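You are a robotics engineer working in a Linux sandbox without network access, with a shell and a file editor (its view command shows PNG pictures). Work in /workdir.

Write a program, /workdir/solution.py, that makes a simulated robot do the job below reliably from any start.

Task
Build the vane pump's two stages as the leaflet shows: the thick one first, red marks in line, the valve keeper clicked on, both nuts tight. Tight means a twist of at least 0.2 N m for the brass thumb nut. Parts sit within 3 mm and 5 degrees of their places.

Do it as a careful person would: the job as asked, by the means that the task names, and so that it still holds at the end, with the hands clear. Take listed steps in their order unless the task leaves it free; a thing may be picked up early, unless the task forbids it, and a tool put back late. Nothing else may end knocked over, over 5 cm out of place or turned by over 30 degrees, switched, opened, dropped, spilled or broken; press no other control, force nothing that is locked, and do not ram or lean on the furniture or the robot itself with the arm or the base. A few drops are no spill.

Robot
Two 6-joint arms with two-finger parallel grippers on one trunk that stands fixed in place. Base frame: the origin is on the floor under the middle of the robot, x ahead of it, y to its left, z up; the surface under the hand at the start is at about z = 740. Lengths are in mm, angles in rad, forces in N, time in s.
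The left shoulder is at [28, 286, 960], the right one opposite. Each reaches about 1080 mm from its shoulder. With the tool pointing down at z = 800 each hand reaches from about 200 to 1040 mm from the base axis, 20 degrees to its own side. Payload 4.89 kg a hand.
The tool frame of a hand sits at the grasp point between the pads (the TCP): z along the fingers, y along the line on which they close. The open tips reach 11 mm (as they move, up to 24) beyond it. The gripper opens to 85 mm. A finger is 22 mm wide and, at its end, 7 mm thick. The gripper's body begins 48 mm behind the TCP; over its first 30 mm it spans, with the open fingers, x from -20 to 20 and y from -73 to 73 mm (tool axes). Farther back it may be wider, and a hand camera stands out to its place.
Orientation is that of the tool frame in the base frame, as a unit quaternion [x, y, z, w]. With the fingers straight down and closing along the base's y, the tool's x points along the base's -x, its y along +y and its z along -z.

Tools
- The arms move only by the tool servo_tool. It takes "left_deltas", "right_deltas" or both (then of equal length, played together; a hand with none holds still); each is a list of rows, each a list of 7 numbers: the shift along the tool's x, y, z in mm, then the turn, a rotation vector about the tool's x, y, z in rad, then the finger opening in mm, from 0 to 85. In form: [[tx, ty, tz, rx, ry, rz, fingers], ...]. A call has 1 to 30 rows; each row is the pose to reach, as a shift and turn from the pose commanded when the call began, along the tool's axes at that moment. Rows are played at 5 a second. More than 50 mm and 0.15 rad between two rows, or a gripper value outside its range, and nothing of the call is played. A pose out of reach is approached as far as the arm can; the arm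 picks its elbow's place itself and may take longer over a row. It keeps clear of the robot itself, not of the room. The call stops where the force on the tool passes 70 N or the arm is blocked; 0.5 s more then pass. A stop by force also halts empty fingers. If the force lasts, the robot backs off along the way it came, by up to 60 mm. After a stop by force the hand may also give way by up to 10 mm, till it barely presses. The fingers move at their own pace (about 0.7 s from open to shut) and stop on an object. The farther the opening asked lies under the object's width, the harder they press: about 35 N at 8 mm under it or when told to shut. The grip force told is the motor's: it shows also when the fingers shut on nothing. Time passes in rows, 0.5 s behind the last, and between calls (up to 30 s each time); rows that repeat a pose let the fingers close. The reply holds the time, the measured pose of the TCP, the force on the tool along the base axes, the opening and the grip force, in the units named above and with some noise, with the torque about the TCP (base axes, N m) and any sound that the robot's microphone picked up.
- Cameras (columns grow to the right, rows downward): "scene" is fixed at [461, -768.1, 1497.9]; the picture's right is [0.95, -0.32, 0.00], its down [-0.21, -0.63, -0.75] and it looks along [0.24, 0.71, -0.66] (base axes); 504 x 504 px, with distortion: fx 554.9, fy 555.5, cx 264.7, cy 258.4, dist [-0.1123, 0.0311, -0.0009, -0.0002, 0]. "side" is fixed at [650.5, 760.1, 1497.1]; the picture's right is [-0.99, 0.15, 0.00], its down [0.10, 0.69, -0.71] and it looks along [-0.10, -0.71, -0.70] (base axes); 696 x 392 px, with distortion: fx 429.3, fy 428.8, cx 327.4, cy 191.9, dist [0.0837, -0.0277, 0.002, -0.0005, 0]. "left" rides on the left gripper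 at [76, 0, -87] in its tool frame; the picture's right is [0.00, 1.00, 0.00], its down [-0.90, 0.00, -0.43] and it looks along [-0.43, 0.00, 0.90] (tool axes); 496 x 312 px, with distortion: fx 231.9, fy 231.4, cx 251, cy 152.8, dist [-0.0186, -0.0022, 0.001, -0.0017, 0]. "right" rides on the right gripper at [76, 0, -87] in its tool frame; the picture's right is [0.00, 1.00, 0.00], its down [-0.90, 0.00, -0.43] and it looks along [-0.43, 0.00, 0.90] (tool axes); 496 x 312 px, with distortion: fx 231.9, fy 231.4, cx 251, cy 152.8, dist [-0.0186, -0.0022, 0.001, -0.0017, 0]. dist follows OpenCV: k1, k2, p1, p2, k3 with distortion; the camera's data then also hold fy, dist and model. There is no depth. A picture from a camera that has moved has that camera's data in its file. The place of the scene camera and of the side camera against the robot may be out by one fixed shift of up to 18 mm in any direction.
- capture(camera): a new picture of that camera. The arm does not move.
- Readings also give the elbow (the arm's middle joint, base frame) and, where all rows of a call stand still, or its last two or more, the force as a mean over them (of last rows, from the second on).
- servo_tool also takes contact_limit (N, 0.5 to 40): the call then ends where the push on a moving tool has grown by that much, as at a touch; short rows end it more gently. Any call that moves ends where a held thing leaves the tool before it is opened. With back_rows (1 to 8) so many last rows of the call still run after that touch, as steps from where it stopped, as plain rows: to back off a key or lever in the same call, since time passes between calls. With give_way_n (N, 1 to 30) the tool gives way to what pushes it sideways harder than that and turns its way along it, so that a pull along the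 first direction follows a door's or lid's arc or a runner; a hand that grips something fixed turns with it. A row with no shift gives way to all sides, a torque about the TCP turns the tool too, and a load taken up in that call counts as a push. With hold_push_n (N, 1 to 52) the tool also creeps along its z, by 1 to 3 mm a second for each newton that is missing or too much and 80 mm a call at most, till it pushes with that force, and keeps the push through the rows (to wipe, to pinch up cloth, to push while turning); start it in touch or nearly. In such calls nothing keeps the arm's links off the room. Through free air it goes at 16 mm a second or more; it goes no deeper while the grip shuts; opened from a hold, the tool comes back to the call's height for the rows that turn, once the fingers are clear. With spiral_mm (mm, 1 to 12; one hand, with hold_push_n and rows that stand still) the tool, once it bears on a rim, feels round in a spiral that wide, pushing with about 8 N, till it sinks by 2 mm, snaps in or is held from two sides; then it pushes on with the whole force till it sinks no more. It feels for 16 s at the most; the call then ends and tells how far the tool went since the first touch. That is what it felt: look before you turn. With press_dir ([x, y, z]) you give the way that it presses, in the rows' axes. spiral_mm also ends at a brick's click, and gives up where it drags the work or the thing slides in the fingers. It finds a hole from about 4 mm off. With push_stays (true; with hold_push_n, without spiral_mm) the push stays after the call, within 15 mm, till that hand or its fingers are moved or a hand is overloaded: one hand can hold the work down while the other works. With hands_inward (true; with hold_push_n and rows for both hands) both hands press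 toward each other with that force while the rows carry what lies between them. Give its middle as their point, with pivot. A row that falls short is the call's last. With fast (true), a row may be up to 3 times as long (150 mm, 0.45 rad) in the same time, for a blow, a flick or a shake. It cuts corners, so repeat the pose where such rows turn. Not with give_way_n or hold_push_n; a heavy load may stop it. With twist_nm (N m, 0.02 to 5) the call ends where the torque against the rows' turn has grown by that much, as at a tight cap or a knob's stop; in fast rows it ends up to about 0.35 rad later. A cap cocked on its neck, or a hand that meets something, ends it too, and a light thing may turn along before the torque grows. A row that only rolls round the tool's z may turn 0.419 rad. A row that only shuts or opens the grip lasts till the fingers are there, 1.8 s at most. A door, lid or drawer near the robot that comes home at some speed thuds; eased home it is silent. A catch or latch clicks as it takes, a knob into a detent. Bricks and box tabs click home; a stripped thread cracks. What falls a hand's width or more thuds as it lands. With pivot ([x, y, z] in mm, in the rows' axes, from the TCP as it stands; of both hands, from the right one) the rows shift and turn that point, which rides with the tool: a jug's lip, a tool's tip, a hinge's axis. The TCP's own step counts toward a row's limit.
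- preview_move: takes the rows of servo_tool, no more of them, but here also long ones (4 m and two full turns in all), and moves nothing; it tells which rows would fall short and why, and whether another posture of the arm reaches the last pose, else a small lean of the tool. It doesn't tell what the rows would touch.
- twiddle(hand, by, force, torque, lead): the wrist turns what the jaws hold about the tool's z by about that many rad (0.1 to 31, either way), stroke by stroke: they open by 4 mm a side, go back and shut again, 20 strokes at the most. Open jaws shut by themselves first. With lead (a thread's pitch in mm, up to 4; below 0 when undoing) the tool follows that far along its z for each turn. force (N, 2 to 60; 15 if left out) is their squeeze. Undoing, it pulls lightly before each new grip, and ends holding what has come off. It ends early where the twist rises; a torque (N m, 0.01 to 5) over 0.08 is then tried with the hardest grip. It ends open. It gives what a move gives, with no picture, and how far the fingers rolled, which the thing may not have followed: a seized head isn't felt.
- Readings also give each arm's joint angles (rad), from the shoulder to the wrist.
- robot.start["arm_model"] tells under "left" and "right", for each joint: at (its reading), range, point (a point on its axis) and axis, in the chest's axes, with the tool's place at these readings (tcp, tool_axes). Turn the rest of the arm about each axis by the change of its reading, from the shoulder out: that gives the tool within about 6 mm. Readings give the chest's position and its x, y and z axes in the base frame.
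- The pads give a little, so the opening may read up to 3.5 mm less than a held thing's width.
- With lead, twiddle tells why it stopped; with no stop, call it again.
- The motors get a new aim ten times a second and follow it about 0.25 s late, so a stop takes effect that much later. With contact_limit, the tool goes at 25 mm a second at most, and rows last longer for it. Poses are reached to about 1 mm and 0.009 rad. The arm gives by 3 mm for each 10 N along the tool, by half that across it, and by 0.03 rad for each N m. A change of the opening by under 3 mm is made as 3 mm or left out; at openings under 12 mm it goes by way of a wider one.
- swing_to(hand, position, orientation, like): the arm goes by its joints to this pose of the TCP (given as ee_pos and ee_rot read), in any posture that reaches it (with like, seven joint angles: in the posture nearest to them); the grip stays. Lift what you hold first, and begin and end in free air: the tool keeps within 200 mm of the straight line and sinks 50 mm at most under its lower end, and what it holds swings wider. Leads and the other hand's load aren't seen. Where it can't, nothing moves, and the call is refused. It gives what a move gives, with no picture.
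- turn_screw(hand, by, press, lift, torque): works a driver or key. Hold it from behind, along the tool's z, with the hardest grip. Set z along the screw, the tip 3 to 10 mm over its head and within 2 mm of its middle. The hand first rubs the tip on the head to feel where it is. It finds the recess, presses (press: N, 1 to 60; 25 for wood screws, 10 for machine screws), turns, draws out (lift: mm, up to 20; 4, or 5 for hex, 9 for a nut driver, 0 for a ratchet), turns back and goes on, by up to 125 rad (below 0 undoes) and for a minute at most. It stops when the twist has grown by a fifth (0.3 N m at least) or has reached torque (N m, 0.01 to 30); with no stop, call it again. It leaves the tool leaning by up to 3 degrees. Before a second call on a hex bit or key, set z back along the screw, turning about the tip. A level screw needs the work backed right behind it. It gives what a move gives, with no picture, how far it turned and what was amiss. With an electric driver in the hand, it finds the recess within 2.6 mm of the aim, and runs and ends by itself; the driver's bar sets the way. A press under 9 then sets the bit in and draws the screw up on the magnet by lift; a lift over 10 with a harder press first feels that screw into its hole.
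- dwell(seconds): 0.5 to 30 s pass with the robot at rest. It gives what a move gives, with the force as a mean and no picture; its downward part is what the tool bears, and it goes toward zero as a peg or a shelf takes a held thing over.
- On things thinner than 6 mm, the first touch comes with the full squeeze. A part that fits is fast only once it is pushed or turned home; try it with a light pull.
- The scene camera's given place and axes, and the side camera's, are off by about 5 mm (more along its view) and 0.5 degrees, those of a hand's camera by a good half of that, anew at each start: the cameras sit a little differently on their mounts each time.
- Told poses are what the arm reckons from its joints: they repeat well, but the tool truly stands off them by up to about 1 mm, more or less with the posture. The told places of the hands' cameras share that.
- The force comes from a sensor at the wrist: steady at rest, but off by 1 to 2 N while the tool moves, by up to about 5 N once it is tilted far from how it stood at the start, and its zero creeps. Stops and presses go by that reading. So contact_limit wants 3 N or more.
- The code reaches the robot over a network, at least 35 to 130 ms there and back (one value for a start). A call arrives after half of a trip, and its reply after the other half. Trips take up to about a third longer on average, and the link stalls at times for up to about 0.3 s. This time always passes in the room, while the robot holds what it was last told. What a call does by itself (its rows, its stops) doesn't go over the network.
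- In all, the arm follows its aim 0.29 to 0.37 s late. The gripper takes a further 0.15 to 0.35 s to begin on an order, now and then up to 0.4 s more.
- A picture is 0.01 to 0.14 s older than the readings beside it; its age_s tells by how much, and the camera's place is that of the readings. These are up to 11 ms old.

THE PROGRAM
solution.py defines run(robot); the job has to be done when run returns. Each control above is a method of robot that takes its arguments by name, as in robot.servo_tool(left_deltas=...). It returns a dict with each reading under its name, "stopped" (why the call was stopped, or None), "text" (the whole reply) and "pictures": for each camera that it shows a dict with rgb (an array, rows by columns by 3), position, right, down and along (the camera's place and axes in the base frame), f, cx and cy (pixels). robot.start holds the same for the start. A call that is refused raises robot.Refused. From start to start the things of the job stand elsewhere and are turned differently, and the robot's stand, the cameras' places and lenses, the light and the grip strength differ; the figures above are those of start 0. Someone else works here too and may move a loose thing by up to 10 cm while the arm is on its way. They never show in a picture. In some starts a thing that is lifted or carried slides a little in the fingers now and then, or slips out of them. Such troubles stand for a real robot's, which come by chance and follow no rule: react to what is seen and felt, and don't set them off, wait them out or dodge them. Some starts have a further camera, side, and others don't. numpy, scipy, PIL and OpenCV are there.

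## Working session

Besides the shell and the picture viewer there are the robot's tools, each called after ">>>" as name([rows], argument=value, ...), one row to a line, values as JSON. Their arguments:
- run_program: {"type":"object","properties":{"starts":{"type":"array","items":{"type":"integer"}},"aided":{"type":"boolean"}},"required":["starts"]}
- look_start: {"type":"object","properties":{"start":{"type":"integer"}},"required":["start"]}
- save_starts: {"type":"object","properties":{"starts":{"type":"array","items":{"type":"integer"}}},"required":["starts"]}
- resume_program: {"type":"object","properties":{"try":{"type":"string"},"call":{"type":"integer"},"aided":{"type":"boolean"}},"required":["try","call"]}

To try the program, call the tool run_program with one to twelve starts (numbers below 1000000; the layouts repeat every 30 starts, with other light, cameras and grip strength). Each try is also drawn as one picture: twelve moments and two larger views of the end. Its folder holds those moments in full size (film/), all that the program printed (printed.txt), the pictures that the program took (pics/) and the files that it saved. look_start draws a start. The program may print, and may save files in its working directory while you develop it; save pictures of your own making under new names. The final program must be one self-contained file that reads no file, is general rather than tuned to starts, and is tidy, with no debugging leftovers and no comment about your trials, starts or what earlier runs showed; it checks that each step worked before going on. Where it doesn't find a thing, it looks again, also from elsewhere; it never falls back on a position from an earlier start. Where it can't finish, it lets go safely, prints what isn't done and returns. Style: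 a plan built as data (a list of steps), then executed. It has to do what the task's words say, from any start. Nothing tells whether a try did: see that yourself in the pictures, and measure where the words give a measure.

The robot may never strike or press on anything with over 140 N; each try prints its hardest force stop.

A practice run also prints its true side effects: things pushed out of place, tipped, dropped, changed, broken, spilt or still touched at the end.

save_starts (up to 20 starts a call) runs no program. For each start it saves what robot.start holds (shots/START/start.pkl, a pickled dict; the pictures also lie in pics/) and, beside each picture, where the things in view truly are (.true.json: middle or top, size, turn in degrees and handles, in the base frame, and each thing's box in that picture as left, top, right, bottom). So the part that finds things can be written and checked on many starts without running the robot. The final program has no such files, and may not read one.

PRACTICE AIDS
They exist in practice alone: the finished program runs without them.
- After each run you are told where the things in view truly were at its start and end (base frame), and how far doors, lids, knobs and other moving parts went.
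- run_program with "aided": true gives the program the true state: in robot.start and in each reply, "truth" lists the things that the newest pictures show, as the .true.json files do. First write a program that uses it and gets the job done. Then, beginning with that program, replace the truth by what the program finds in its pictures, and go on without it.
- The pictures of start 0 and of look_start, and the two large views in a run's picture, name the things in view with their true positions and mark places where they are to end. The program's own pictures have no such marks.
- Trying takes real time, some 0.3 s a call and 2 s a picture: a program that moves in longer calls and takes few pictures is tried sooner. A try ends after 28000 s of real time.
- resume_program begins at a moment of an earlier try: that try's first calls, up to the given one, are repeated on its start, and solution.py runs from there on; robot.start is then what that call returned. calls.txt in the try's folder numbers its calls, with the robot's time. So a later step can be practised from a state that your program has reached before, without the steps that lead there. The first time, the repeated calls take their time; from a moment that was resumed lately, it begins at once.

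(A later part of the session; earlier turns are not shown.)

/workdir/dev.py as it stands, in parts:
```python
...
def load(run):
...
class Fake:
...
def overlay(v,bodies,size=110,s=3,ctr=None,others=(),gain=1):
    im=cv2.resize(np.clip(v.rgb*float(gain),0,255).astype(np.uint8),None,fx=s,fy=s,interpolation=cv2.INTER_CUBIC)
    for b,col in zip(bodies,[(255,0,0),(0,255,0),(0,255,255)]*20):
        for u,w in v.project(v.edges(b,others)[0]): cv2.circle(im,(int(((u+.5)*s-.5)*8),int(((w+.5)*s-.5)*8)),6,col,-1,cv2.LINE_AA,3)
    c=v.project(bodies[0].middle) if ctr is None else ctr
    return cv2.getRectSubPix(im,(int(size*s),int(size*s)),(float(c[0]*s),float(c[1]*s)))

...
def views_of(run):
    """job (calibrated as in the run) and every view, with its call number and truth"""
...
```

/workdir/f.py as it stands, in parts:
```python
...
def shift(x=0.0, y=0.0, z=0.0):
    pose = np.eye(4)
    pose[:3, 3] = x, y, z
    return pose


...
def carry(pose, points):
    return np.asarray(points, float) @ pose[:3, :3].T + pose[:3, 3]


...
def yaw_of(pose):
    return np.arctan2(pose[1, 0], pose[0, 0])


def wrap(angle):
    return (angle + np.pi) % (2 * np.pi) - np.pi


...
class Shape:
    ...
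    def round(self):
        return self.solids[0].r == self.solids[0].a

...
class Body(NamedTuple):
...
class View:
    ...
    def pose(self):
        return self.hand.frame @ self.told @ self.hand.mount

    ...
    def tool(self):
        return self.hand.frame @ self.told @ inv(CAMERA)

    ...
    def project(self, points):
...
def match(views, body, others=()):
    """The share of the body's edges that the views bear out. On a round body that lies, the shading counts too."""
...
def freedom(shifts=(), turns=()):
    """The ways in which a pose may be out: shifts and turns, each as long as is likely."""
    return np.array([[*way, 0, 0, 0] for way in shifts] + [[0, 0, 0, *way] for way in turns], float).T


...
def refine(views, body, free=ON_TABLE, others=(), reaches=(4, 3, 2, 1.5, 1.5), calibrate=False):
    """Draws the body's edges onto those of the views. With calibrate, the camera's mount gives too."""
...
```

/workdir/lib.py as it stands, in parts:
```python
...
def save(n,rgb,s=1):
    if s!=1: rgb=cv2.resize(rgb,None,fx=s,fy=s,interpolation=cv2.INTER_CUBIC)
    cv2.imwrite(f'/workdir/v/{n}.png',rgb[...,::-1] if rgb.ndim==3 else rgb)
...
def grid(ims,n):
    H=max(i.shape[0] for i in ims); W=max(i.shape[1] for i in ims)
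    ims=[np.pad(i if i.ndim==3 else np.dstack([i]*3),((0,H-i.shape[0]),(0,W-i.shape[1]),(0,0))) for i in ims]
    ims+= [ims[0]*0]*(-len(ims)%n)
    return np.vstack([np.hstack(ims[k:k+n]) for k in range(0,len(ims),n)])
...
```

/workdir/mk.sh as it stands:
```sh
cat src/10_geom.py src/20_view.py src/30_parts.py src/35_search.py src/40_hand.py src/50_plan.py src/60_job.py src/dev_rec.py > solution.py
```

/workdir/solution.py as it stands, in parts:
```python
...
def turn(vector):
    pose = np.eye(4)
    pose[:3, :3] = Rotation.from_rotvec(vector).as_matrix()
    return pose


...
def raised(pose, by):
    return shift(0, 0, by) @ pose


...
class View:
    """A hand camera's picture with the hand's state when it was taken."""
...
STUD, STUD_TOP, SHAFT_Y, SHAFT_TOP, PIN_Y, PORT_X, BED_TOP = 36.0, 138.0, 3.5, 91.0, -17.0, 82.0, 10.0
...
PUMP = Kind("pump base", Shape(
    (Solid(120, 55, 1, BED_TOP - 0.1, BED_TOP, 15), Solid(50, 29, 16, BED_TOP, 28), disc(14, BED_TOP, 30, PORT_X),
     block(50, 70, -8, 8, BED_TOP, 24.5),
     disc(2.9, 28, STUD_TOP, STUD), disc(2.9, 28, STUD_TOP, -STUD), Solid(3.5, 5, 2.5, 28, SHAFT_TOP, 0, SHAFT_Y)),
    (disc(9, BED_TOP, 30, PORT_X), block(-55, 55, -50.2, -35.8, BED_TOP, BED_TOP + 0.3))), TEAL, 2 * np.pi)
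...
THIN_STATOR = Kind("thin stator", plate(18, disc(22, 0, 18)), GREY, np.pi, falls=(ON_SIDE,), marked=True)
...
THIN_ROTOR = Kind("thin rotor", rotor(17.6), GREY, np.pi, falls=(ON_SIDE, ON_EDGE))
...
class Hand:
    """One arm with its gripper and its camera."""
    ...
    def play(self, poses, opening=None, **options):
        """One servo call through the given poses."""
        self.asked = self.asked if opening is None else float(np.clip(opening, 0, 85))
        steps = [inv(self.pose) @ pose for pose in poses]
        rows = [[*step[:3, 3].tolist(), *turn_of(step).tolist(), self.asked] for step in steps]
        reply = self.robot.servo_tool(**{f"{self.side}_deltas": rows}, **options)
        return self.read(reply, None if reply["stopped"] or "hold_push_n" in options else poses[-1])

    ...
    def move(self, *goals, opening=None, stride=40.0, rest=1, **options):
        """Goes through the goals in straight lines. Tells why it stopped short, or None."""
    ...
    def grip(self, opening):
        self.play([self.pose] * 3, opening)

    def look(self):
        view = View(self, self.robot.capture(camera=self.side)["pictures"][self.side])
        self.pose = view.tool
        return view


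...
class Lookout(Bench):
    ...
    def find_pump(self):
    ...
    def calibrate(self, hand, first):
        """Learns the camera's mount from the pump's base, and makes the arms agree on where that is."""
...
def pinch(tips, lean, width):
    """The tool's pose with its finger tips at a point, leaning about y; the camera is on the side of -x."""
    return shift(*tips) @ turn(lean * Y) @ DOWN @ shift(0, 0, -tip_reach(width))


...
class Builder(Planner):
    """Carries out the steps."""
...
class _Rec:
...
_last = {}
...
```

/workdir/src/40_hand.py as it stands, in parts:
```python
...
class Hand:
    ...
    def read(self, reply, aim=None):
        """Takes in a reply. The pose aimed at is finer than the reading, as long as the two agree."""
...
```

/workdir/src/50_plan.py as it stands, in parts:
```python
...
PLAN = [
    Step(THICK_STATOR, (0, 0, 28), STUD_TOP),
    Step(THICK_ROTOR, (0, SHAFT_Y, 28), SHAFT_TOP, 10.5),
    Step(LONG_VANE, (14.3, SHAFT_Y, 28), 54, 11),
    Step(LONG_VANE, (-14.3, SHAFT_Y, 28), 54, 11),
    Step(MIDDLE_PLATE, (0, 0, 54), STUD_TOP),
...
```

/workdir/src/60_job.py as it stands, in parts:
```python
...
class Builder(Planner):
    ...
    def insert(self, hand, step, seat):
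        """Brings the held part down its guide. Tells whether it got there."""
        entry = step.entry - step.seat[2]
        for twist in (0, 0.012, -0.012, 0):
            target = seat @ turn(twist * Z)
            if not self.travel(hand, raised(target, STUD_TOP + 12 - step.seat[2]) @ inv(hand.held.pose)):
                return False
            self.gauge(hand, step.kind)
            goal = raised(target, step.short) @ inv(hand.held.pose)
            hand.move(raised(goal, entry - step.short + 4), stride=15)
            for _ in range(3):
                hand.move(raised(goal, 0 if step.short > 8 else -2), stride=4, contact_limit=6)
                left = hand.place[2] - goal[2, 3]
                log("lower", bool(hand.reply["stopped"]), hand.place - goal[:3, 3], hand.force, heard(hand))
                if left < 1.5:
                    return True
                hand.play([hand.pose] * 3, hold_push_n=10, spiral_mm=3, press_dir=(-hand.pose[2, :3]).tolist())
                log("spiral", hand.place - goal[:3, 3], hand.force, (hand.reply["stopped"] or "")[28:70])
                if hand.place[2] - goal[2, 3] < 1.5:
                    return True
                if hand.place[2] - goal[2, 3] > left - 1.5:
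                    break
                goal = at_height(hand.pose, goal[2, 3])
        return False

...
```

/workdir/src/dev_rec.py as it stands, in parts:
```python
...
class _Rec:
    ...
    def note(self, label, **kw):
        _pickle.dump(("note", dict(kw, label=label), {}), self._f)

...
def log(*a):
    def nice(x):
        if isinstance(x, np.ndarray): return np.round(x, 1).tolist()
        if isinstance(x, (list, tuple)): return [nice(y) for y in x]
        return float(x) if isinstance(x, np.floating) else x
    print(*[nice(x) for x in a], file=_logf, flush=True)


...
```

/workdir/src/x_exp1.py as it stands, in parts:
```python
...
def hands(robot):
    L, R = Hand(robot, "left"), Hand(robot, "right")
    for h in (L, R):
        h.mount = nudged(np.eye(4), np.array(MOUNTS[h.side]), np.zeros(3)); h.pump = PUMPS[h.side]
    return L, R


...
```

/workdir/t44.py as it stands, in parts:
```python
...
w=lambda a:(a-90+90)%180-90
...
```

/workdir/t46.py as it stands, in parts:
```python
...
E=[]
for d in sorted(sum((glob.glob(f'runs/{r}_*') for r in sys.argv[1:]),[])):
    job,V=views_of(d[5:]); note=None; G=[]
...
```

```bash
cd /workdir; sh mk.sh; cat > t48.py <<'E'
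# the vane's offset from its slot, as the picture over the pump shows it, against what followed
import sys,glob,pickle,numpy as np, solution as S
from multiprocessing import Pool
from dev import *
from t44 import w
def one(run):
    try: job,V=views_of(run)
    except Exception as e: return []
    R=[(n,kw) for n,kw,r in load(run)[1:] if n!='note']; out=[]
    for i,v in enumerate(V):
        nt=v.note
        if not nt or nt['label']!='held' or 'vane' not in nt['name']: continue
        vane=v.tool@nt['H']; loc=S.carry(S.inv(job.pump.pose),vane[:3,3])
        if np.hypot(abs(loc[0])-14.3,loc[1]-3.5)>3 or loc[2]<140: continue
        k=1 if 'long' in nt['name'] else 6
        fit=[S.Body(s.kind.shape,job.pump.pose@S.shift(*s.seat)) for s in S.PLAN[:k+1]]
        kind=S.PLAN[k+1].kind
        others=[job.pump,*fit[:-1],S.Body(kind.shape,vane)]
        seen=S.refine([v],fit[-1],S.freedom((S.X,S.Y),(0.04*S.Z,)),others,(2,1.5,1.5,1.2))
        st=S.refine([v],fit[-2],S.freedom((S.X,S.Y),(0.01*S.Z,)),[job.pump,others[-1]],(2,1.5,1.5,1.2))
        off=S.carry(S.inv(seen.pose),vane[:3,3]); m=S.match([v],seen,others)
        offs=S.carry(S.inv(st.pose),vane[:3,3])
        nxt=V[i+1]; sp=any('spiral_mm' in kw for n,kw in R[v.n:nxt.n])
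        T=[t for u in V[i+1:i+3] for t in u.truth]; z0=781 if k==1 else 813; P=vane[:3,3]
        tv=[w(t['yaw']) for t in T if ' vane' in t['name'] and abs(t['centre'][2]-z0)<2 and np.hypot(t['centre'][0]-P[0],t['centre'][1]-P[1])<5]
        tr=[w(t['yaw']) for t in T if 'rotor' in t['name'] and abs(t['centre'][2]-z0)<2]
        t0=[w(t['yaw']) for t in v.truth if 'rotor' in t['name'] and abs(t['centre'][2]-z0)<2]
        sg=np.sign(loc[0])
        out.append((run,kind.name[0],v.hand.side[0],float(off[1]*sg),float((offs[1]-3.5)*sg),float(abs(off[0])),float(np.degrees(S.wrap(S.yaw_of(seen.pose)+np.pi/2))),t0[:1],m,sp,tr[:1],tv[:1]))
    return out
runs=[d[5:] for r in sys.argv[1:] for d in sorted(glob.glob(f'runs/{r}_*'))]
with Pool(6) as p: rows=[r for o in p.map(one,runs) for r in o]
pickle.dump(rows,open('/tmp/t48.pkl','wb'))
rows.sort(key=lambda r:r[3])
for r in rows: print(r[0][1:].replace('_start','/'),r[1],r[2],'%.2f %.2f r%.1f y%.1f'%r[3:7],*r[7],'m%.2f'%r[8],'SP' if r[9] else '--',*r[10],*r[11])
E
nproc; time python3 t48.py 017 018 019 022 023
```

```text
2
23/25 s r -2.13 -1.50 r13.7 y-0.1 0.0 m0.78 -- -1.0 0.0
19/7 l r -2.02 -1.63 r13.2 y0.3 1.0 m0.75 -- 0.0 0.0
18/3 l r -1.41 -1.18 r13.5 y0.2 0.0 m0.78 -- 0.0 2.0
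18/7 s r -1.39 -0.30 r12.5 y-0.1 0.0 m0.83 -- 0.0 0.0
18/12 l r -1.34 -0.50 r14.3 y0.1 0.0 m0.83 -- 0.0 -2.0
18/7 l r -1.32 -1.28 r13.0 y0.2 0.0 m0.80 -- 0.0 0.0
18/8 l r -1.27 -1.00 r13.8 y0.5 1.0 m0.77 -- 0.0 1.0
17/2 s r -1.08 -0.81 r13.4 y-0.3 0.0 m0.81 -- 0.0
23/1 s r -1.08 -0.22 r13.8 y0.2 0.0 m0.77 -- 0.0
23/1 l r -1.05 0.21 r13.4 y0.3 0.0 m0.80 -- 0.0 0.0
23/25 l r -0.90 -0.90 r14.7 y-0.9 -1.0 m0.82 -- -1.0 0.0
19/7 s r -0.88 -0.65 r14.9 y0.4 1.0 m0.79 -- 1.0
19/5 l r -0.85 -1.10 r13.8 y1.0 0.0 m0.75 -- 0.0
17/0 s r -0.76 0.61 r14.8 y1.6 2.0 m0.81 -- 1.0 4.0
22/15 l r -0.72 -0.88 r14.1 y0.4 0.0 m0.79 -- 0.0 1.0
19/12 l r -0.72 -0.47 r13.6 y-0.8 0.0 m0.76 -- -1.0 -1.0
19/4 l r -0.66 -1.31 r14.3 y0.4 0.0 m0.78 -- 0.0 -2.0
17/0 l r -0.66 -0.14 r13.4 y-1.1 -1.0 m0.76 -- 0.0 0.0
22/27 s r -0.65 0.04 r13.6 y-0.0 0.0 m0.82 -- 0.0 0.0
19/19 s r -0.64 -0.98 r15.2 y0.2 0.0 m0.82 -- -1.0 -5.0
23/25 l r -0.58 0.01 r14.1 y-0.1 0.0 m0.74 -- -1.0 -4.0
22/24 l r -0.57 -0.52 r14.4 y0.0 0.0 m0.77 -- -1.0
23/2 s r -0.51 -0.80 r14.5 y-0.7 -1.0 m0.78 -- -1.0
22/25 l r -0.51 -0.44 r13.9 y-0.8 0.0 m0.76 -- -1.0 -2.0
23/2 l r -0.42 -0.44 r14.4 y0.3 0.0 m0.82 -- 0.0 0.0
18/11 s r -0.39 -2.07 r14.1 y-1.3 -1.0 m0.78 -- -1.0 0.0
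19/19 l r -0.36 -0.57 r15.2 y0.3 0.0 m0.81 -- 0.0 0.0
22/23 l r -0.35 -0.49 r13.6 y0.3 0.0 m0.80 -- -1.0 0.0
18/7 s l -0.31 -0.97 r14.6 y-1.1 -1.0 m0.77 -- -1.0
17/2 l r -0.29 0.20 r14.3 y0.6 1.0 m0.80 -- 1.0
18/8 l r -0.28 -0.15 r13.8 y0.1 0.0 m0.81 -- 1.0 -1.0
19/12 l r -0.24 0.06 r13.8 y-0.8 -1.0 m0.81 -- -1.0
23/29 l r -0.24 -0.40 r13.8 y-0.3 -1.0 m0.80 -- 0.0 0.0
18/9 l r -0.20 0.38 r14.6 y0.2 0.0 m0.75 -- 0.0
19/5 s r -0.18 0.77 r14.1 y-0.1 0.0 m0.79 -- 0.0 -2.0
22/15 l l -0.14 -0.81 r13.9 y-0.8 0.0 m0.74 -- 1.0 1.0
18/11 s r -0.13 0.92 r14.6 y-0.6 -1.0 m0.76 -- 0.0 0.0
17/2 l r -0.13 -1.01 r15.5 y0.3 0.0 m0.80 -- 1.0 0.0
22/15 l l -0.09 -0.79 r14.2 y-0.3 0.0 m0.73 -- 0.0 1.0
18/4 l r -0.09 -1.01 r14.2 y0.8 0.0 m0.81 -- 0.0 -2.0
23/15 l r -0.08 0.26 r15.2 y0.2 0.0 m0.77 -- 0.0 0.0
23/15 l r -0.05 -0.34 r13.8 y-0.2 0.0 m0.83 -- 0.0 0.0
19/5 l r -0.02 0.21 r15.5 y-0.6 0.0 m0.81 -- 0.0 0.0
18/7 l r -0.02 0.37 r14.7 y0.4 0.0 m0.78 -- 0.0 0.0
22/24 l r -0.00 -0.18 r14.6 y-0.1 0.0 m0.81 -- 0.0 -1.0
22/15 l l 0.00 -0.26 r13.7 y-0.4 0.0 m0.71 -- 0.0 -2.0
22/15 l l 0.02 -0.28 r14.3 y-0.6 -1.0 m0.72 -- 0.0 -4.0
23/29 s r 0.02 -0.26 r14.2 y-0.3 0.0 m0.79 -- 0.0 0.0
18/3 s r 0.04 -0.52 r14.7 y-0.1 0.0 m0.79 -- 0.0
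19/5 s r 0.05 -0.89 r14.9 y0.2 0.0 m0.78 -- 0.0 0.0
22/27 l r 0.08 0.07 r14.2 y0.4 0.0 m0.76 -- 0.0 0.0
19/7 l r 0.13 -1.00 r15.1 y0.2 0.0 m0.82 -- 1.0 0.0
23/3 l r 0.13 0.30 r15.5 y0.6 0.0 m0.81 -- 0.0 1.0
17/1 l r 0.15 0.08 r14.2 y-0.1 0.0 m0.76 -- 0.0 -2.0
23/29 s l 0.15 -0.06 r14.2 y-0.1 0.0 m0.80 -- 1.0 0.0
19/12 s r 0.16 0.76 r14.6 y0.6 0.0 m0.68 -- 0.0
17/1 l r 0.17 0.13 r15.1 y-0.3 0.0 m0.79 -- 0.0 0.0
22/15 l l 0.20 0.04 r14.1 y-0.2 0.0 m0.71 -- 1.0 0.0
22/23 s r 0.21 0.49 r14.2 y0.3 0.0 m0.79 -- 0.0 0.0
22/23 l r 0.24 0.38 r14.6 y0.7 0.0 m0.79 -- 0.0 0.0
22/24 s r 0.25 0.64 r13.6 y-0.7 0.0 m0.78 -- 0.0 -3.0
22/15 l l 0.26 -0.66 r14.4 y-0.5 -1.0 m0.74 -- 0.0 0.0
18/11 l r 0.28 0.00 r14.3 y-0.9 0.0 m0.77 -- -1.0 -2.0
23/29 l r 0.29 -0.13 r13.3 y0.2 0.0 m0.79 -- 0.0 1.0
22/15 l l 0.33 -0.46 r14.3 y-0.3 0.0 m0.73 -- 1.0 0.0
23/2 l r 0.36 0.17 r13.2 y0.1 0.0 m0.79 -- 0.0 0.0
22/15 l l 0.36 -1.16 r14.2 y-2.0 -3.0 m0.73 -- -3.0 -1.0
18/12 s r 0.37 0.35 r14.3 y-0.3 0.0 m0.77 -- 0.0
23/3 s r 0.37 0.75 r15.2 y0.0 0.0 m0.79 -- 0.0 0.0
23/2 s l 0.38 0.99 r13.7 y-0.1 0.0 m0.78 -- -1.0 -4.0
18/9 s r 0.39 -0.22 r15.0 y-0.3 0.0 m0.78 -- 0.0 0.0
17/0 s r 0.42 -0.54 r14.0 y0.8 2.0 m0.81 -- 2.0 1.0
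23/1 s r 0.42 -0.44 r14.1 y-0.4 0.0 m0.77 -- 0.0 0.0
17/1 s r 0.42 0.89 r14.5 y-1.0 0.0 m0.74 -- -1.0 0.0
19/19 s r 0.42 1.24 r14.5 y-1.0 -1.0 m0.81 -- -1.0
23/25 s r 0.44 -0.07 r14.0 y-0.9 -1.0 m0.80 -- -1.0 -1.0
18/3 l r 0.46 0.14 r14.3 y0.6 0.0 m0.74 -- 0.0 0.0
23/3 l r 0.47 0.44 r14.8 y0.4 0.0 m0.78 -- 0.0 0.0
22/15 l l 0.48 0.20 r14.7 y-0.1 0.0 m0.74 -- 0.0 1.0
18/9 s r 0.48 1.09 r14.1 y0.4 0.0 m0.77 -- 0.0 2.0
22/27 s r 0.51 -0.17 r14.4 y0.0 0.0 m0.77 -- 0.0 1.0
22/15 l l 0.51 0.20 r14.1 y-1.1 -2.0 m0.68 -- -2.0 -4.0
22/15 l l 0.51 0.15 r14.9 y-0.7 0.0 m0.73 -- 0.0 0.0
22/15 l l 0.55 0.25 r14.6 y-0.9 -1.0 m0.70 -- 0.0 -3.0
22/15 l l 0.56 -0.85 r14.0 y-1.4 -2.0 m0.74 -- -2.0 -1.0
18/5 l r 0.62 0.28 r14.5 y-0.1 0.0 m0.82 -- -1.0 -2.0
18/8 s r 0.65 -0.52 r14.2 y-1.3 -1.0 m0.80 -- 0.0 0.0
18/8 s r 0.65 1.04 r15.0 y0.1 0.0 m0.78 -- 0.0 2.0
18/12 l r 0.67 -0.71 r13.8 y-0.4 0.0 m0.80 -- 0.0 -3.0
22/15 l l 0.67 -0.64 r15.2 y-1.9 -2.0 m0.73 -- -2.0 -1.0
22/27 l r 0.68 0.50 r15.0 y-0.8 0.0 m0.83 -- -1.0 0.0
22/15 l l 0.68 -0.29 r14.0 y-0.7 -1.0 m0.77 -- 0.0 0.0
22/15 l l 0.69 -0.35 r14.0 y-1.1 -1.0 m0.70 -- -1.0 -1.0
17/0 l r 0.70 0.45 r15.0 y-0.6 0.0 m0.79 -- 0.0
19/19 l r 0.75 1.37 r14.2 y0.1 0.0 m0.82 -- 0.0
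23/3 s r 0.81 0.46 r14.3 y-0.0 0.0 m0.79 -- 0.0
18/11 l r 0.84 1.77 r15.5 y-0.2 -1.0 m0.66 -- 0.0
19/12 s r 0.86 0.42 r14.8 y-0.3 0.0 m0.79 -- 0.0 0.0
17/2 s l 0.86 0.32 r14.7 y-0.4 -1.0 m0.77 -- 0.0 3.0
22/15 l l 0.89 -1.31 r13.8 y-4.8 -5.0 m0.74 -- -5.0 -4.0
22/15 l l 0.90 -0.26 r13.5 y-1.4 -2.0 m0.79 -- -2.0 -1.0
22/15 l l 0.90 -0.78 r14.2 y-2.7 -3.0 m0.71 -- -3.0 -2.0
22/15 l l 0.96 -0.51 r14.1 y-3.1 -4.0 m0.73 -- -4.0 -2.0
22/25 l r 0.96 0.50 r14.5 y-1.0 -1.0 m0.78 -- 0.0 -1.0
17/1 s r 1.00 0.85 r13.7 y-0.6 -1.0 m0.77 -- -1.0
22/15 l l 1.05 -0.45 r13.9 y-2.0 -2.0 m0.71 -- -1.0 -1.0
22/15 l l 1.07 -0.45 r14.2 y-1.1 0.0 m0.75 -- 0.0 0.0
19/7 s r 1.11 0.61 r13.8 y0.4 1.0 m0.82 -- 1.0 0.0
23/1 l r 1.17 -0.18 r14.3 y-0.3 0.0 m0.82 -- 0.0 -2.0
22/15 l l 1.18 -0.60 r13.6 y-2.2 -3.0 m0.74 -- -3.0 -1.0
22/23 s r 1.30 1.85 r13.8 y1.4 1.0 m0.78 -- 1.0
22/15 l l 1.31 -0.97 r13.5 y-5.6 -6.0 m0.76 -- -6.0 -4.0
22/15 l l 1.53 -0.00 r14.7 y-2.4 -2.0 m0.70 -- -2.0 -2.0
22/15 l l 1.75 -0.57 r14.3 y-5.6 -6.0 m0.75 -- -6.0 -5.0
22/15 l l 1.96 0.35 r14.2 y-2.7 -3.0 m0.73 -- -3.0 -1.0
18/9 l r 2.17 0.77 r14.9 y-1.0 -1.0 m0.81 -- 0.0 0.0
18/3 s r 2.40 1.73 r13.5 y-4.8 -5.0 m0.80 -- -5.0
real	1m2.935s
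user	1m56.586s
sys	0m4.576s
```

```bash
cd /workdir; python3 - <<'E'
s=open('t48.py').read()
s=s.replace("off=S.carry(S.inv(seen.pose),vane[:3,3]);","nom=S.carry(job.pump.pose,(14.3*np.sign(loc[0]),3.5,0)); off=S.carry(S.inv(seen.pose),nom);")
s=s.replace("offs=S.carry(S.inv(st.pose),vane[:3,3])","offs=S.carry(S.inv(st.pose),nom)")
s=s.replace("nxt=V[i+1]; sp=any('spiral_mm' in kw for n,kw in R[v.n:nxt.n])","""e=next((j for j in range(v.n,len(R)) if R[j][0]=='servo_tool' and R[j][1].get(v.hand.side+'_deltas',[[0]*7])[0][6]>8),v.n); sp=any('spiral_mm' in kw for n,kw in R[v.n:e])
        if run=='022_start15': continue
        after=[u for u in V if u.n>e][:2]""")
s=s.replace("for u in V[i+1:i+3]","for u in after")
s=s.replace("for r in rows: print(r[0][1:].replace('_start','/'),r[1],r[2],'%.2f %.2f r%.1f y%.1f'%r[3:7],*r[7],'m%.2f'%r[8],'SP' if r[9] else '--',*r[10],*r[11])",
"""for lo,hi in ((-9,-1),(-1,-.7),(-.7,-.4),(-.4,-.15),(-.15,.15),(.15,.4),(.4,.7),(.7,1),(1,9)):
    Q=[r for r in rows if lo<=r[3]<hi]; print(lo,hi,len(Q),'spirals',sum(r[9] for r in Q),'drot',*[int(r[10][0]-r[7][0]) for r in Q if r[10] and r[7]],'| vane',*[int(r[11][0]) for r in Q if r[11]])""")
s=s.replace("Pool(6)","Pool(2)")
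open('t48.py','w').write(s)
E
time python3 t48.py 017 018 019 022 023 024 028
```

```text
-9 -1 0 spirals 0 drot | vane
-1 -0.7 4 spirals 0 drot -1 | vane 4
-0.7 -0.4 24 spirals 3 drot 0 0 0 0 0 0 -1 0 3 0 0 1 -1 | vane 0 0 0 -2 0 0 -4 0 4 2 0 6 -5
-0.4 -0.15 38 spirals 9 drot -1 -1 0 0 -1 0 -2 2 -1 1 0 -1 0 -1 1 0 | vane 0 0 0 -1 0 0 -4 4 -2 -1 0 -4 0 -2 0 2
-0.15 0.15 54 spirals 15 drot 0 0 0 0 0 0 1 -1 1 0 1 1 0 -1 -1 0 -1 0 -1 0 0 0 -1 0 -5 0 0 1 1 0 0 0 -1 | vane 0 0 -2 0 0 0 0 -2 1 -2 0 -1 1 1 0 0 -2 0 -1 -2 0 0 0 -2 -4 2 0 -1 1 0 0 -3 -3
0.15 0.4 26 spirals 6 drot -1 1 1 0 0 0 0 -1 0 0 0 0 | vane 0 0 0 -1 2 0 1 -1 0 -1 1 -1
0.4 0.7 21 spirals 2 drot 1 1 1 0 0 1 0 0 0 0 0 | vane 0 0 3 1 0 0 0 0 -3 0 0
0.7 1 9 spirals 3 drot 0 1 | vane -2 0
1 9 1 spirals 1 drot 5 | vane 0
real	2m0.073s
user	3m22.772s
sys	0m3.277s
```

```bash
cd /workdir; cat > t49.py <<'E'
import re,glob,sys,ast,numpy as np
for r in sys.argv[1:]:
  for d in sorted(glob.glob(f'runs/{r}_*')):
    L=open(d+'/log.txt').read().split('\n'); name='';g=[];k=0
    for i,l in enumerate(L):
        if l.startswith('====='): name=l; k+=1
        if 'vane' not in name: continue
        if l.startswith('hold'): hold=l; g=[]
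        if l.startswith('gauge'): g.append(re.findall(r'\[[^\]]*\]',l)[:2])
        if l.startswith('spiral') and 'SP' in sys.argv[0]+'SP':
            sg=1 if k in(3,8) else -1
            a=np.array(ast.literal_eval(re.findall(r'\[[^\]]*\]',L[i-1])[0])); b=np.array(ast.literal_eval(re.findall(r'\[[^\]]*\]',l)[0]))
            tx=ast.literal_eval(re.findall(r'\[[^\]]*\]',hold)[1])
            print(d[5:].replace('_start','/'),name.split()[1],sg,hold.split()[1],'stop z %.1f'%a[2],'-> radial %.1f lateral %.1f z %.1f'%(-b[1]*sg,b[0],b[2]),'gauge x,z',*[(ast.literal_eval(x[0])[0],ast.literal_eval(x[0])[2],ast.literal_eval(x[1])[1]) for x in g])
E
python3 t49.py 023 024 028; grep -h -A12 "===== long vane" runs/028_start42/log.txt | cut -c1-160 | head -30
```

```text
023/1 short -1 right stop z 6.9 -> radial 0.3 lateral 0.4 z -3.4 gauge x,z (-0.6, -0.2, 0.2) (-0.3, 0.6, -0.2)
023/2 short -1 right stop z 7.1 -> radial 0.8 lateral -0.3 z -3.9 gauge x,z (-0.3, -0.1, 0.1) (-0.1, 0.2, 0.1)
023/3 short -1 right stop z 6.7 -> radial 0.8 lateral 0.6 z -3.6 gauge x,z (-0.3, 0.1, 0.3) (-0.2, 0.4, -0.0)
024/31 long -1 right stop z 15.1 -> radial 0.3 lateral 0.0 z -3.6 gauge x,z (-0.1, -0.4, 0.6) (-0.2, 0.2, -0.3)
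024/32 long 1 right stop z 15.2 -> radial -0.7 lateral 1.1 z -2.5 gauge x,z (-0.4, -0.3, 0.0) (-0.2, 0.1, -0.1)
024/32 short -1 right stop z 7.5 -> radial 1.0 lateral -0.5 z -2.9 gauge x,z (-0.1, -0.1, 0.1) (-0.2, 0.2, -0.0)
024/33 short -1 right stop z 6.9 -> radial -0.5 lateral -1.3 z -3.7 gauge x,z (-0.3, -0.1, 0.4) (-0.2, 0.3, -0.2)
024/36 short -1 right stop z 6.5 -> radial 2.7 lateral -1.4 z -3.9 gauge x,z (-0.5, 0.2, 0.2) (-0.2, 0.5, 0.2)
024/38 short -1 right stop z 7.2 -> radial 0.4 lateral 0.6 z -3.3 gauge x,z (-0.3, 0.2, 0.1) (-0.1, 0.2, -0.1)
024/39 long -1 right stop z 14.1 -> radial 2.1 lateral -1.7 z -3.3 gauge x,z (-0.4, -0.0, 0.3) (-0.2, 0.7, -0.2)
024/39 short -1 right stop z 6.2 -> radial 1.8 lateral -1.2 z -3.8 gauge x,z (-0.2, 0.3, 0.3) (-0.2, 0.5, -0.3)
028/40 long -1 right stop z 14.1 -> radial 0.9 lateral 1.5 z -2.9 gauge x,z (-0.5, -0.8, 0.5) (-0.0, 0.3, -0.2)
028/42 short 1 right stop z 7.1 -> radial 1.3 lateral -1.2 z -2.8 gauge x,z (-0.5, -0.3, -0.1) (-0.0, 0.1, -0.1)
028/42 short -1 right stop z 6.6 -> radial 0.5 lateral 0.3 z -3.3 gauge x,z (-0.5, 0.2, -0.2) (-0.3, 0.2, -0.2)
028/45 short -1 right stop z 6.6 -> radial 0.1 lateral 1.0 z -3.7 gauge x,z (-0.2, 0.0, 0.4) (0.1, 0.1, -0.1)
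028/46 long 1 right stop z 14.1 -> radial -0.8 lateral -0.6 z -2.4 gauge x,z (-0.3, -0.2, -0.2) (0.0, 0.1, -0.2)
028/46 short 1 right stop z 7.0 -> radial 1.9 lateral -0.5 z -3.2 gauge x,z (-0.0, 0.4, 0.2) (0.2, 0.2, -0.1)
028/47 long -1 right stop z 14.4 -> radial 0.2 lateral -1.9 z -3.4 gauge x,z (-0.4, 0.1, -0.1) (-0.2, 0.3, -0.0)
028/47 short -1 right stop z 6.1 -> radial 3.3 lateral -0.8 z -3.7 gauge x,z (0.1, 0.5, 0.2) (-0.2, 0.3, 0.1)
028/49 long 1 right stop z 13.6 -> radial 2.5 lateral -0.6 z -4.0 gauge x,z (-0.4, -0.0, -0.1) (-0.5, 0.4, -0.5)
028/50 short -1 right stop z 6.7 -> radial 0.7 lateral 0.3 z -2.6 gauge x,z (-0.7, -0.8, 0.2) (-0.0, 0.2, -0.3)
===== long vane call 108
inspect long vane 0.5 0 [429.0, -171.2, 760.9] lead 0.2 
hold right 3.7 seat width 5 tool [2.3, -0.0, 41.9] [0.03, 0.0, -1.0]
hover 0.58 [-0.1, -0.5, 0.0]
descent [0.0, 0.0, 0.0] [-0.1, 0.3, 0.4]
grip 4.7 dz 0.0 31.5 [-0.1, 0.2, 0.4]
gauge [-0.5, 0.2, -0.4] [0.0, -0.0, 0.0] 0.33 
gauge [-0.1, 0.1, 0.1] [-0.0, -0.0, 0.0] 0.45 
lower False [0.0, 0.0, 0.0] [0.0, 0.4, 0.4] []
placed 2 [-0.1, 0.2, 1.4] 0.44 
===== long vane call 134
inspect long vane 0.53 0 [431.2, -131.4, 760.8] lead 0.21 
hold right 3.7 seat width 5 tool [2.3, 0.0, 41.9] [0.03, 0.0, -1.0]
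hover 0.55 [-0.2, -0.8, 0.0]
descent [0.0, 0.0, 0.0] [-0.4, -0.2, 0.7]
grip 5.2 dz 0.0 31.6 [-0.4, -0.2, 0.4]
gauge [-0.2, -0.0, -0.4] [-0.0, 0.5, 0.0] 0.43 
gauge [0.1, 0.0, 0.1] [-0.0, -0.3, 0.0] 0.45 
lower False [0.0, 0.0, 0.0] [0.1, 0.6, 0.1] []
placed 2 [-0.1, -0.3, 0.6] 0.35 
===== middle plate call 159
inspect middle plate 0.68 0 [433.9, 258.8, 745.3] lead 0.68 
hold left 3.2 seat width 58 tool [-0.0, 0.0, 21.7] [0.0, 0.0, -1.0]
```

```bash
cd /workdir; python3 - <<'E'
import pickle,numpy as np
R=pickle.load(open('/tmp/t48.pkl','rb'))
for lo,hi in ((0,13.4),(13.4,13.7),(13.7,14),(14,14.3),(14.3,14.6),(14.6,14.9),(14.9,15.2),(15.2,20)):
    Q=[r for r in R if lo<=r[5]<hi]; print(lo,hi,len(Q),'spirals',sum(r[9] for r in Q),'long',sum(r[9] for r in Q if r[1]=='l'),'/',sum(r[1]=='l' for r in Q), 'lat of sp',[round(r[3],1) for r in Q if r[9]])
E
```

```text
0 13.4 0 spirals 0 long 0 / 0 lat of sp []
13.4 13.7 11 spirals 8 long 1 / 1 lat of sp [-0.2, -0.1, -0.3, -0.3, 0.2, 0.3, -0.4, 0.3]
13.7 14 26 spirals 14 long 6 / 12 lat of sp [-0.4, 1.1, -0.3, -0.2, -0.0, 0.2, 0.1, -0.1, -0.0, -0.1, 0.1, 0.0, 0.2, -0.1]
14 14.3 53 spirals 9 long 6 / 33 lat of sp [0.3, -0.5, -0.1, -0.5, -0.3, 0.5, -0.1, 0.0, 0.7]
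14.3 14.6 56 spirals 6 long 1 / 36 lat of sp [0.1, 0.1, 0.1, -0.2, 0.5, 0.7]
14.6 14.9 27 spirals 2 long 1 / 9 lat of sp [0.8, -0.3]
14.9 15.2 4 spirals 0 long 0 / 2 lat of sp []
15.2 20 0 spirals 0 long 0 / 0 lat of sp []
```

```bash
cd /workdir; cat > t50.py <<'E'
import sys,numpy as np, solution as S, cv2
from dev import *
ims=[]
for run in sys.argv[1:]:
    job,V=views_of(run); H=None
    for i,v in enumerate(V):
        if v.note and v.note['label']=='held': H=v.note if 'vane' in v.note['name'] else None
        if H is None or v.opening>7: continue
        vane=v.tool@H['H']; loc=S.carry(S.inv(job.pump.pose),vane[:3,3])
        if np.hypot(abs(loc[0])-14.3,loc[1]-3.5)>4: continue
        k=1 if 'long' in H['name'] else 6
        rot=S.Body(S.PLAN[k].kind.shape,job.pump.pose@S.shift(*S.PLAN[k].seat))
        im=overlay(v,[],100,2,ctr=v.project(S.carry(rot.pose,(0,0,25))),gain=np.clip(120/np.median(v.rgb),1,2.5)); cv2.putText(im,f"{run[-2:]} {H['name'][:5]} {loc[2]:.0f} {v.note['label'] if v.note else ''}",(2,12),0,.45,(255,255,0),1); ims.append(im)
print(len(ims)); save('film',grid(ims[:24],6))
E
python3 t50.py 018_start3 018_start11 019_start19
```

```text
29
```

View /workdir/v/film.png

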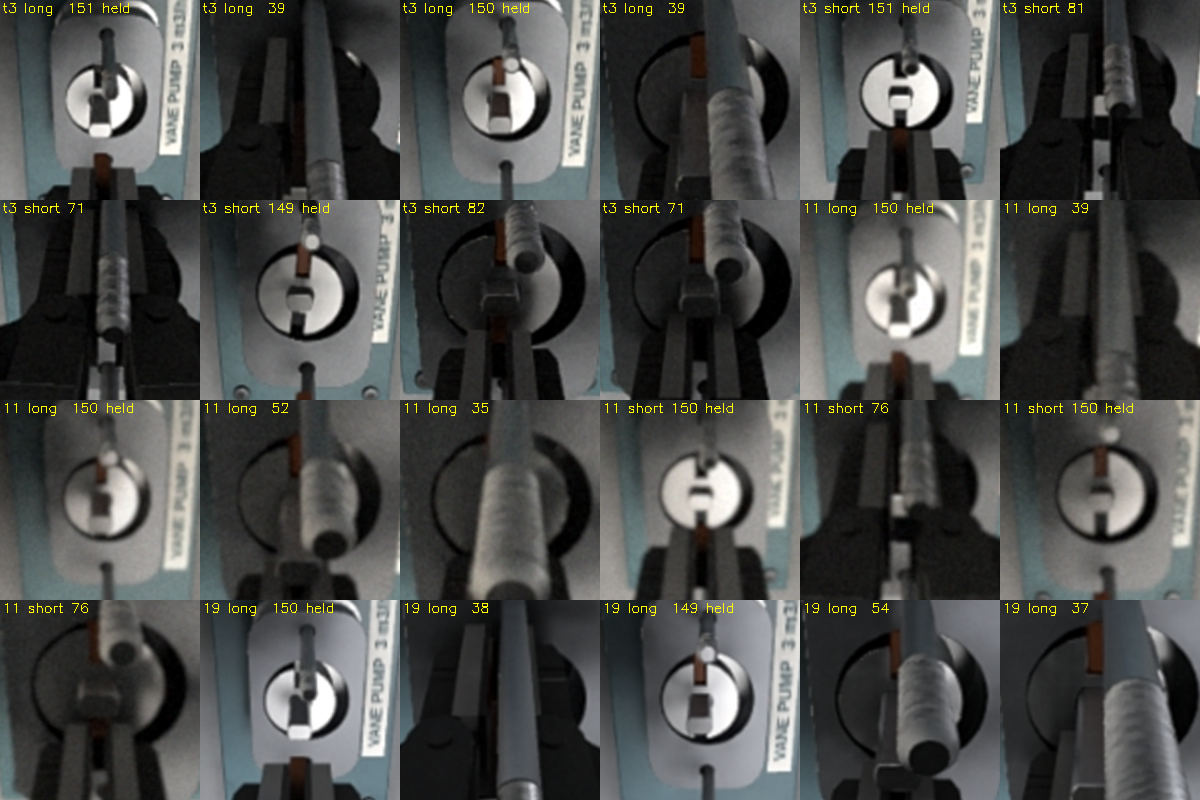

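```bash
cd /workdir; sh mk.sh; python3 - <<'E' > src/x_cal.py
from dev import *
job,V=views_of('031_start0')
h=job.hands[1]
print("\nMOUNT, FRAME, PUMP_POSE = map(np.array, (",h.mount.tolist(),",",h.frame.tolist(),",",job.pump.pose.tolist(),"))")
E
cat > src/x_drop3.py <<'E'


def run(robot):
    robot = _Rec(robot)
    robot._put = lambda *a: None
    hand = Hand(robot, "right")
    hand.frame, hand.mount = FRAME, MOUNT
    hand.read(robot.start)
    seat0 = PUMP_POSE @ shift(14.5, SHAFT_Y, 64)
    ex, ey = seat0[:3, 0], seat0[:3, 1]
    tool = shift(3.2, 0, 19) @ turn(-0.035 * Y) @ turn(FLIP * Z) @ pinch((0, 0, 0), 0, 5)
    rotor = Body(THIN_ROTOR.shape, PUMP_POSE @ shift(0, SHAFT_Y, 64))
    others = [Body(PUMP.shape, PUMP_POSE), Body(THIN_STATOR.shape, PUMP_POSE @ shift(0, 0, 64))]
    rng = np.random.default_rng(SEED)
    w = lambda a: (a - 90 + 90) % 180 - 90
    def state():
        hand.move(raised(hand.pose, 20), raised(seat0 @ tool, 76), opening=13, rest=2)
        view = hand.look()
        T = _last["truth"]
        v = [t for t in T if "vane" in t["name"] and t["centre"][2] > 800]
        r = [t for t in T if "rotor" in t["name"] and t["centre"][2] > 800]
        seen = refine([view], rotor, freedom((X, Y), (0.04 * Z,)), others, (2, 1.5, 1.5, 1.2))
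        return w(v[0]["yaw"]) if v else None, w(r[0]["yaw"]) if r else None, seen
    res = {}
    v, r, seen = state()
    for n in range(ROUNDS):
        for c in CONDS:
            delta, wiggle, drop, squeeze = c
            home = shift(*(seen.pose[:3, 3] - rotor.pose[:3, 3])) @ seat0 @ tool
            hand.move(raised(home, 12), stride=15, rest=0)
            hand.move(home, stride=4, rest=2, contact_limit=6)
            hand.grip(squeeze)
            if hand.opening < 3:
                print("lost", n, c); break
            side = lambda d: shift(*ey * d) @ raised(home, drop)
            poses = [side(0)] * 2 + [side(.45)] * 2 + [side(-.45)] * 2 + [side(0)] * 2 + [side(delta)] * 2
            if wiggle:
                poses += [side(delta + wiggle)] * 2 + [side(delta - wiggle)] * 2 + [side(delta)] * 2
            stopped = hand.play(poses)["stopped"]
            at = carry(inv(seat0), hand.frame[:3, 3] + hand.reply["right_ee_pos"])
            hand.grip(13)
            v, r, seen = state()
            log(c, v, r, at.round(1), carry(inv(rotor.pose), seen.pose[:3, 3])[:2].round(2).tolist(), round(np.degrees(wrap(yaw_of(seen.pose) - yaw_of(rotor.pose))), 1), stopped or "")
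            if v is not None and not stopped:
                res.setdefault(c, []).append((int(v), int(r)))
    for c, ys in res.items():
        print(c, np.sqrt(np.mean(np.square(ys), axis=0)).round(1), *[f"{a}/{b}" for a, b in ys])

E
cat src/x_cal.py src/x_drop3.py >> solution.py; cat >> solution.py <<'E'
SEED, ROUNDS, FLIP = 1, 14, 0
CONDS = [(0,0,11,0),(.3,0,11,0),(-.3,0,11,0),(0,0,9.7,0),(.7,0,11,0),(-.7,0,11,0),(.7,.4,11,0),(-.7,.4,11,0)]
E
python3 - <<'E'
import solution as S, numpy as np
seat0 = S.PUMP_POSE @ S.shift(14.5, 3.5, 64)
print((seat0@S.shift(3.2, 0, 19) @ S.turn(-0.035 * S.Y) @ S.pinch((0, 0, 0), 0, 5)).round(2))
E
```

```text
[[ 0.0000e+00  1.0000e+00 -0.0000e+00  6.7651e+02]
 [ 1.0000e+00 -0.0000e+00 -3.0000e-02 -2.1000e-01]
 [-3.0000e-02  0.0000e+00 -1.0000e+00  8.4785e+02]
 [ 0.0000e+00  0.0000e+00  0.0000e+00  1.0000e+00]]
```

```bash
cd /workdir; ls runs/031_start0/pics | head -20; cat runs/031_start0/pics/$(ls runs/031_start0/pics | grep right.json | sed -n 2p)
```

```text
000_left.json
000_left.png
000_right.json
000_right.png
000_scene.json
000_scene.png
000_side.json
000_side.png
004_right.json
004_right.png
006_right.json
006_right.png
009_right.json
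009_right.png
012_right.json
012_right.png
016_right.json
016_right.png
018_right.json
018_right.png
{"position": [596.5, 15.3, 1002.4], "right": [0.0006, 1.0, 0.0029], "down": [0.9021, -0.0018, 0.4316], "along": [0.4316, 0.0023, -0.9021], "f": 231.9, "cx": 251.0, "cy": 152.8, "fy": 231.4, "dist": [-0.0186, -0.0022, 0.001, -0.0017, 0], "model": "radial", "age_s": 0.015}
```

```bash
cd /workdir; sh mk.sh; python3 - <<'E' > src/x_cal.py
from dev import *
import solution as S, json, glob
from PIL import Image
st=load('031_start0')[0][2]
job=S.Builder(Fake(st)); job.find_pump(); h=job.hands[1]
V=[]
for f in sorted(glob.glob('runs/031_start0/pics/*_right.json'))[1:6]:
    p=json.load(open(f)); p['rgb']=np.array(Image.open(f[:-4]+'png').convert('RGB')); V.append(S.View(h,p))
it=iter(V); job.look_from=lambda *a: next(it); job.calibrate(h,True)
print("\nMOUNT, FRAME, PUMP_POSE = map(np.array, (",h.mount.tolist(),",",h.frame.tolist(),",",job.pump.pose.tolist(),"))")
E
cat src/x_cal.py src/x_drop3.py >> solution.py; cat >> solution.py <<'E'
SEED, ROUNDS, FLIP = 1, 14, 0
CONDS = [(0,0,11,0),(.3,0,11,0),(-.3,0,11,0),(0,0,9.7,0),(.7,0,11,0),(-.7,0,11,0),(.7,.4,11,0),(-.7,.4,11,0)]
E
python3 - <<'E'
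import solution as S, numpy as np
np.set_printoptions(suppress=True)
seat0 = S.PUMP_POSE @ S.shift(14.5, 3.5, 64)
print((seat0@S.shift(3.2, 0, 19) @ S.turn(-0.035 * S.Y) @ S.pinch((0, 0, 0), 0, 5)).round(2))
E
```

```text
[[  0.     1.    -0.   673.21]
 [  1.    -0.    -0.03   4.01]
 [ -0.03   0.    -1.   847.88]
 [  0.     0.     0.     1.  ]]
```

>>> resume_program(try="031_start0", call=197, aided=true)

```text
start 0: the program ran to its end; ended at 1806 s after 787 calls; force stops 0; side effects: none; picture: runs/033_start0/film.png
truly, at the start (base frame, mm): thick stator middle [794.0, 77.0, 753.0], turned 89.0 degrees; thick rotor middle [742.0, 375.0, 753.0], turned -115.0 degrees; long vane middle [483.0, -172.0, 761.0], turned -73.0 degrees; long vane middle [495.0, -210.0, 761.0], turned -73.0 degrees; thin stator middle [489.0, 97.0, 749.0], turned 104.0 degrees; thin rotor middle [610.0, 193.0, 749.0], turned -106.0 degrees; short vane middle [609.0, -363.0, 749.0], turned -20.0 degrees; short vane middle [676.0, -195.0, 749.0], turned 0.0 degrees; black middle plate middle [712.0, 251.0, 745.0], turned 8.0 degrees; silver end plate middle [527.0, 326.0, 755.0], turned 4.0 degrees; exhaust valve middle [487.0, 0.0, 745.0], turned 132.0 degrees; inlet strainer middle [808.0, -395.0, 755.0], turned 89.0 degrees; blue oil baffle middle [753.0, -270.0, 756.0], turned -108.0 degrees; spacer sleeve middle [578.0, 56.0, 753.0], turned -20.0 degrees; spacer sleeve middle [666.0, -376.0, 753.0], turned 99.0 degrees; valve keeper middle [610.0, -221.0, 746.0], turned 62.0 degrees
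truly, at the end (base frame, mm): thick stator middle [671.0, 20.0, 781.0], turned -90.0 degrees; thick rotor middle [742.0, 375.0, 753.0], turned -115.0 degrees; long vane middle [483.0, -172.0, 761.0], turned -73.0 degrees; long vane middle [673.0, 6.0, 817.0], turned 89.0 degrees; thin stator middle [671.0, 20.0, 813.0], turned -90.0 degrees; thin rotor middle [673.0, 20.0, 813.0], turned 88.0 degrees; short vane middle [609.0, -363.0, 749.0], turned -20.0 degrees; short vane middle [676.0, -195.0, 749.0], turned 0.0 degrees; black middle plate middle [670.0, 21.0, 799.0], turned -90.0 degrees; silver end plate middle [527.0, 326.0, 755.0], turned 4.0 degrees; exhaust valve middle [487.0, 0.0, 745.0], turned 132.0 degrees; inlet strainer middle [808.0, -395.0, 755.0], turned 89.0 degrees; blue oil baffle middle [753.0, -270.0, 756.0], turned -108.0 degrees; spacer sleeve middle [578.0, 56.0, 753.0], turned -20.0 degrees; spacer sleeve middle [666.0, -376.0, 753.0], turned 99.0 degrees; valve keeper middle [610.0, -221.0, 746.0], turned 62.0 degrees
(0, 0, 11, 0) [3.6 2.4] 0/-1 -5/-2 -3/-3 -4/-5 -2/-2 1/-1 -6/-1 -4/-2 -4/-2 -4/-4 0/-1 -5/-2 -2/-2 -4/-2
(0.3, 0, 11, 0) [3. 2.] 0/-1 -7/-2 -2/-1 -5/-2 0/-1 -1/-1 1/-1 -1/-1 -5/-4 -2/-1 0/-2 -3/-4 -1/-1 -2/-2
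(-0.3, 0, 11, 0) [2. 2.] -1/-1 -4/-2 0/-1 -4/-3 -1/-4 0/-3 -1/-1 0/-1 -4/-2 -1/-1 0/-2 -1/-1 -1/0 -2/-2
(0, 0, 9.7, 0) [3.3 2.5] 0/-4 -7/-2 -6/-3 -3/-4 -1/-1 -4/-4 -1/-1 -1/-1 -2/-2 -2/-2 -4/-3 1/-1 -1/0
(0.7, 0, 11, 0) [2.3 1.2] -2/-1 -1/-1 -2/-3 -5/-1 0/0 -1/-1 -2/-1 -1/0 -2/-1 -4/-1 -1/-1 2/0 1/-1
(-0.7, 0, 11, 0) [2.7 2.1] 0/-1 1/-1 2/-2 -4/-2 -1/-1 -1/-2 0/-1 -1/-2 0/-2 3/-1 -3/-2 -3/-1 0/-5 -7/-3
(0.7, 0.4, 11, 0) [3.2 2.1] 0/0 -1/-1 2/-1 -5/-3 -1/0 -1/-1 -2/-1 -6/-4 0/0 -1/0 -5/-3 -3/-4 -5/-1
(-0.7, 0.4, 11, 0) [4.2 3.7] -8/-4 -5/-6 0/-2 -3/-4 -1/-2 0/-3 -2/-2 -8/-6 -3/-3 0/-1 -7/-5 -4/-4 -2/-3 -1/-2
```

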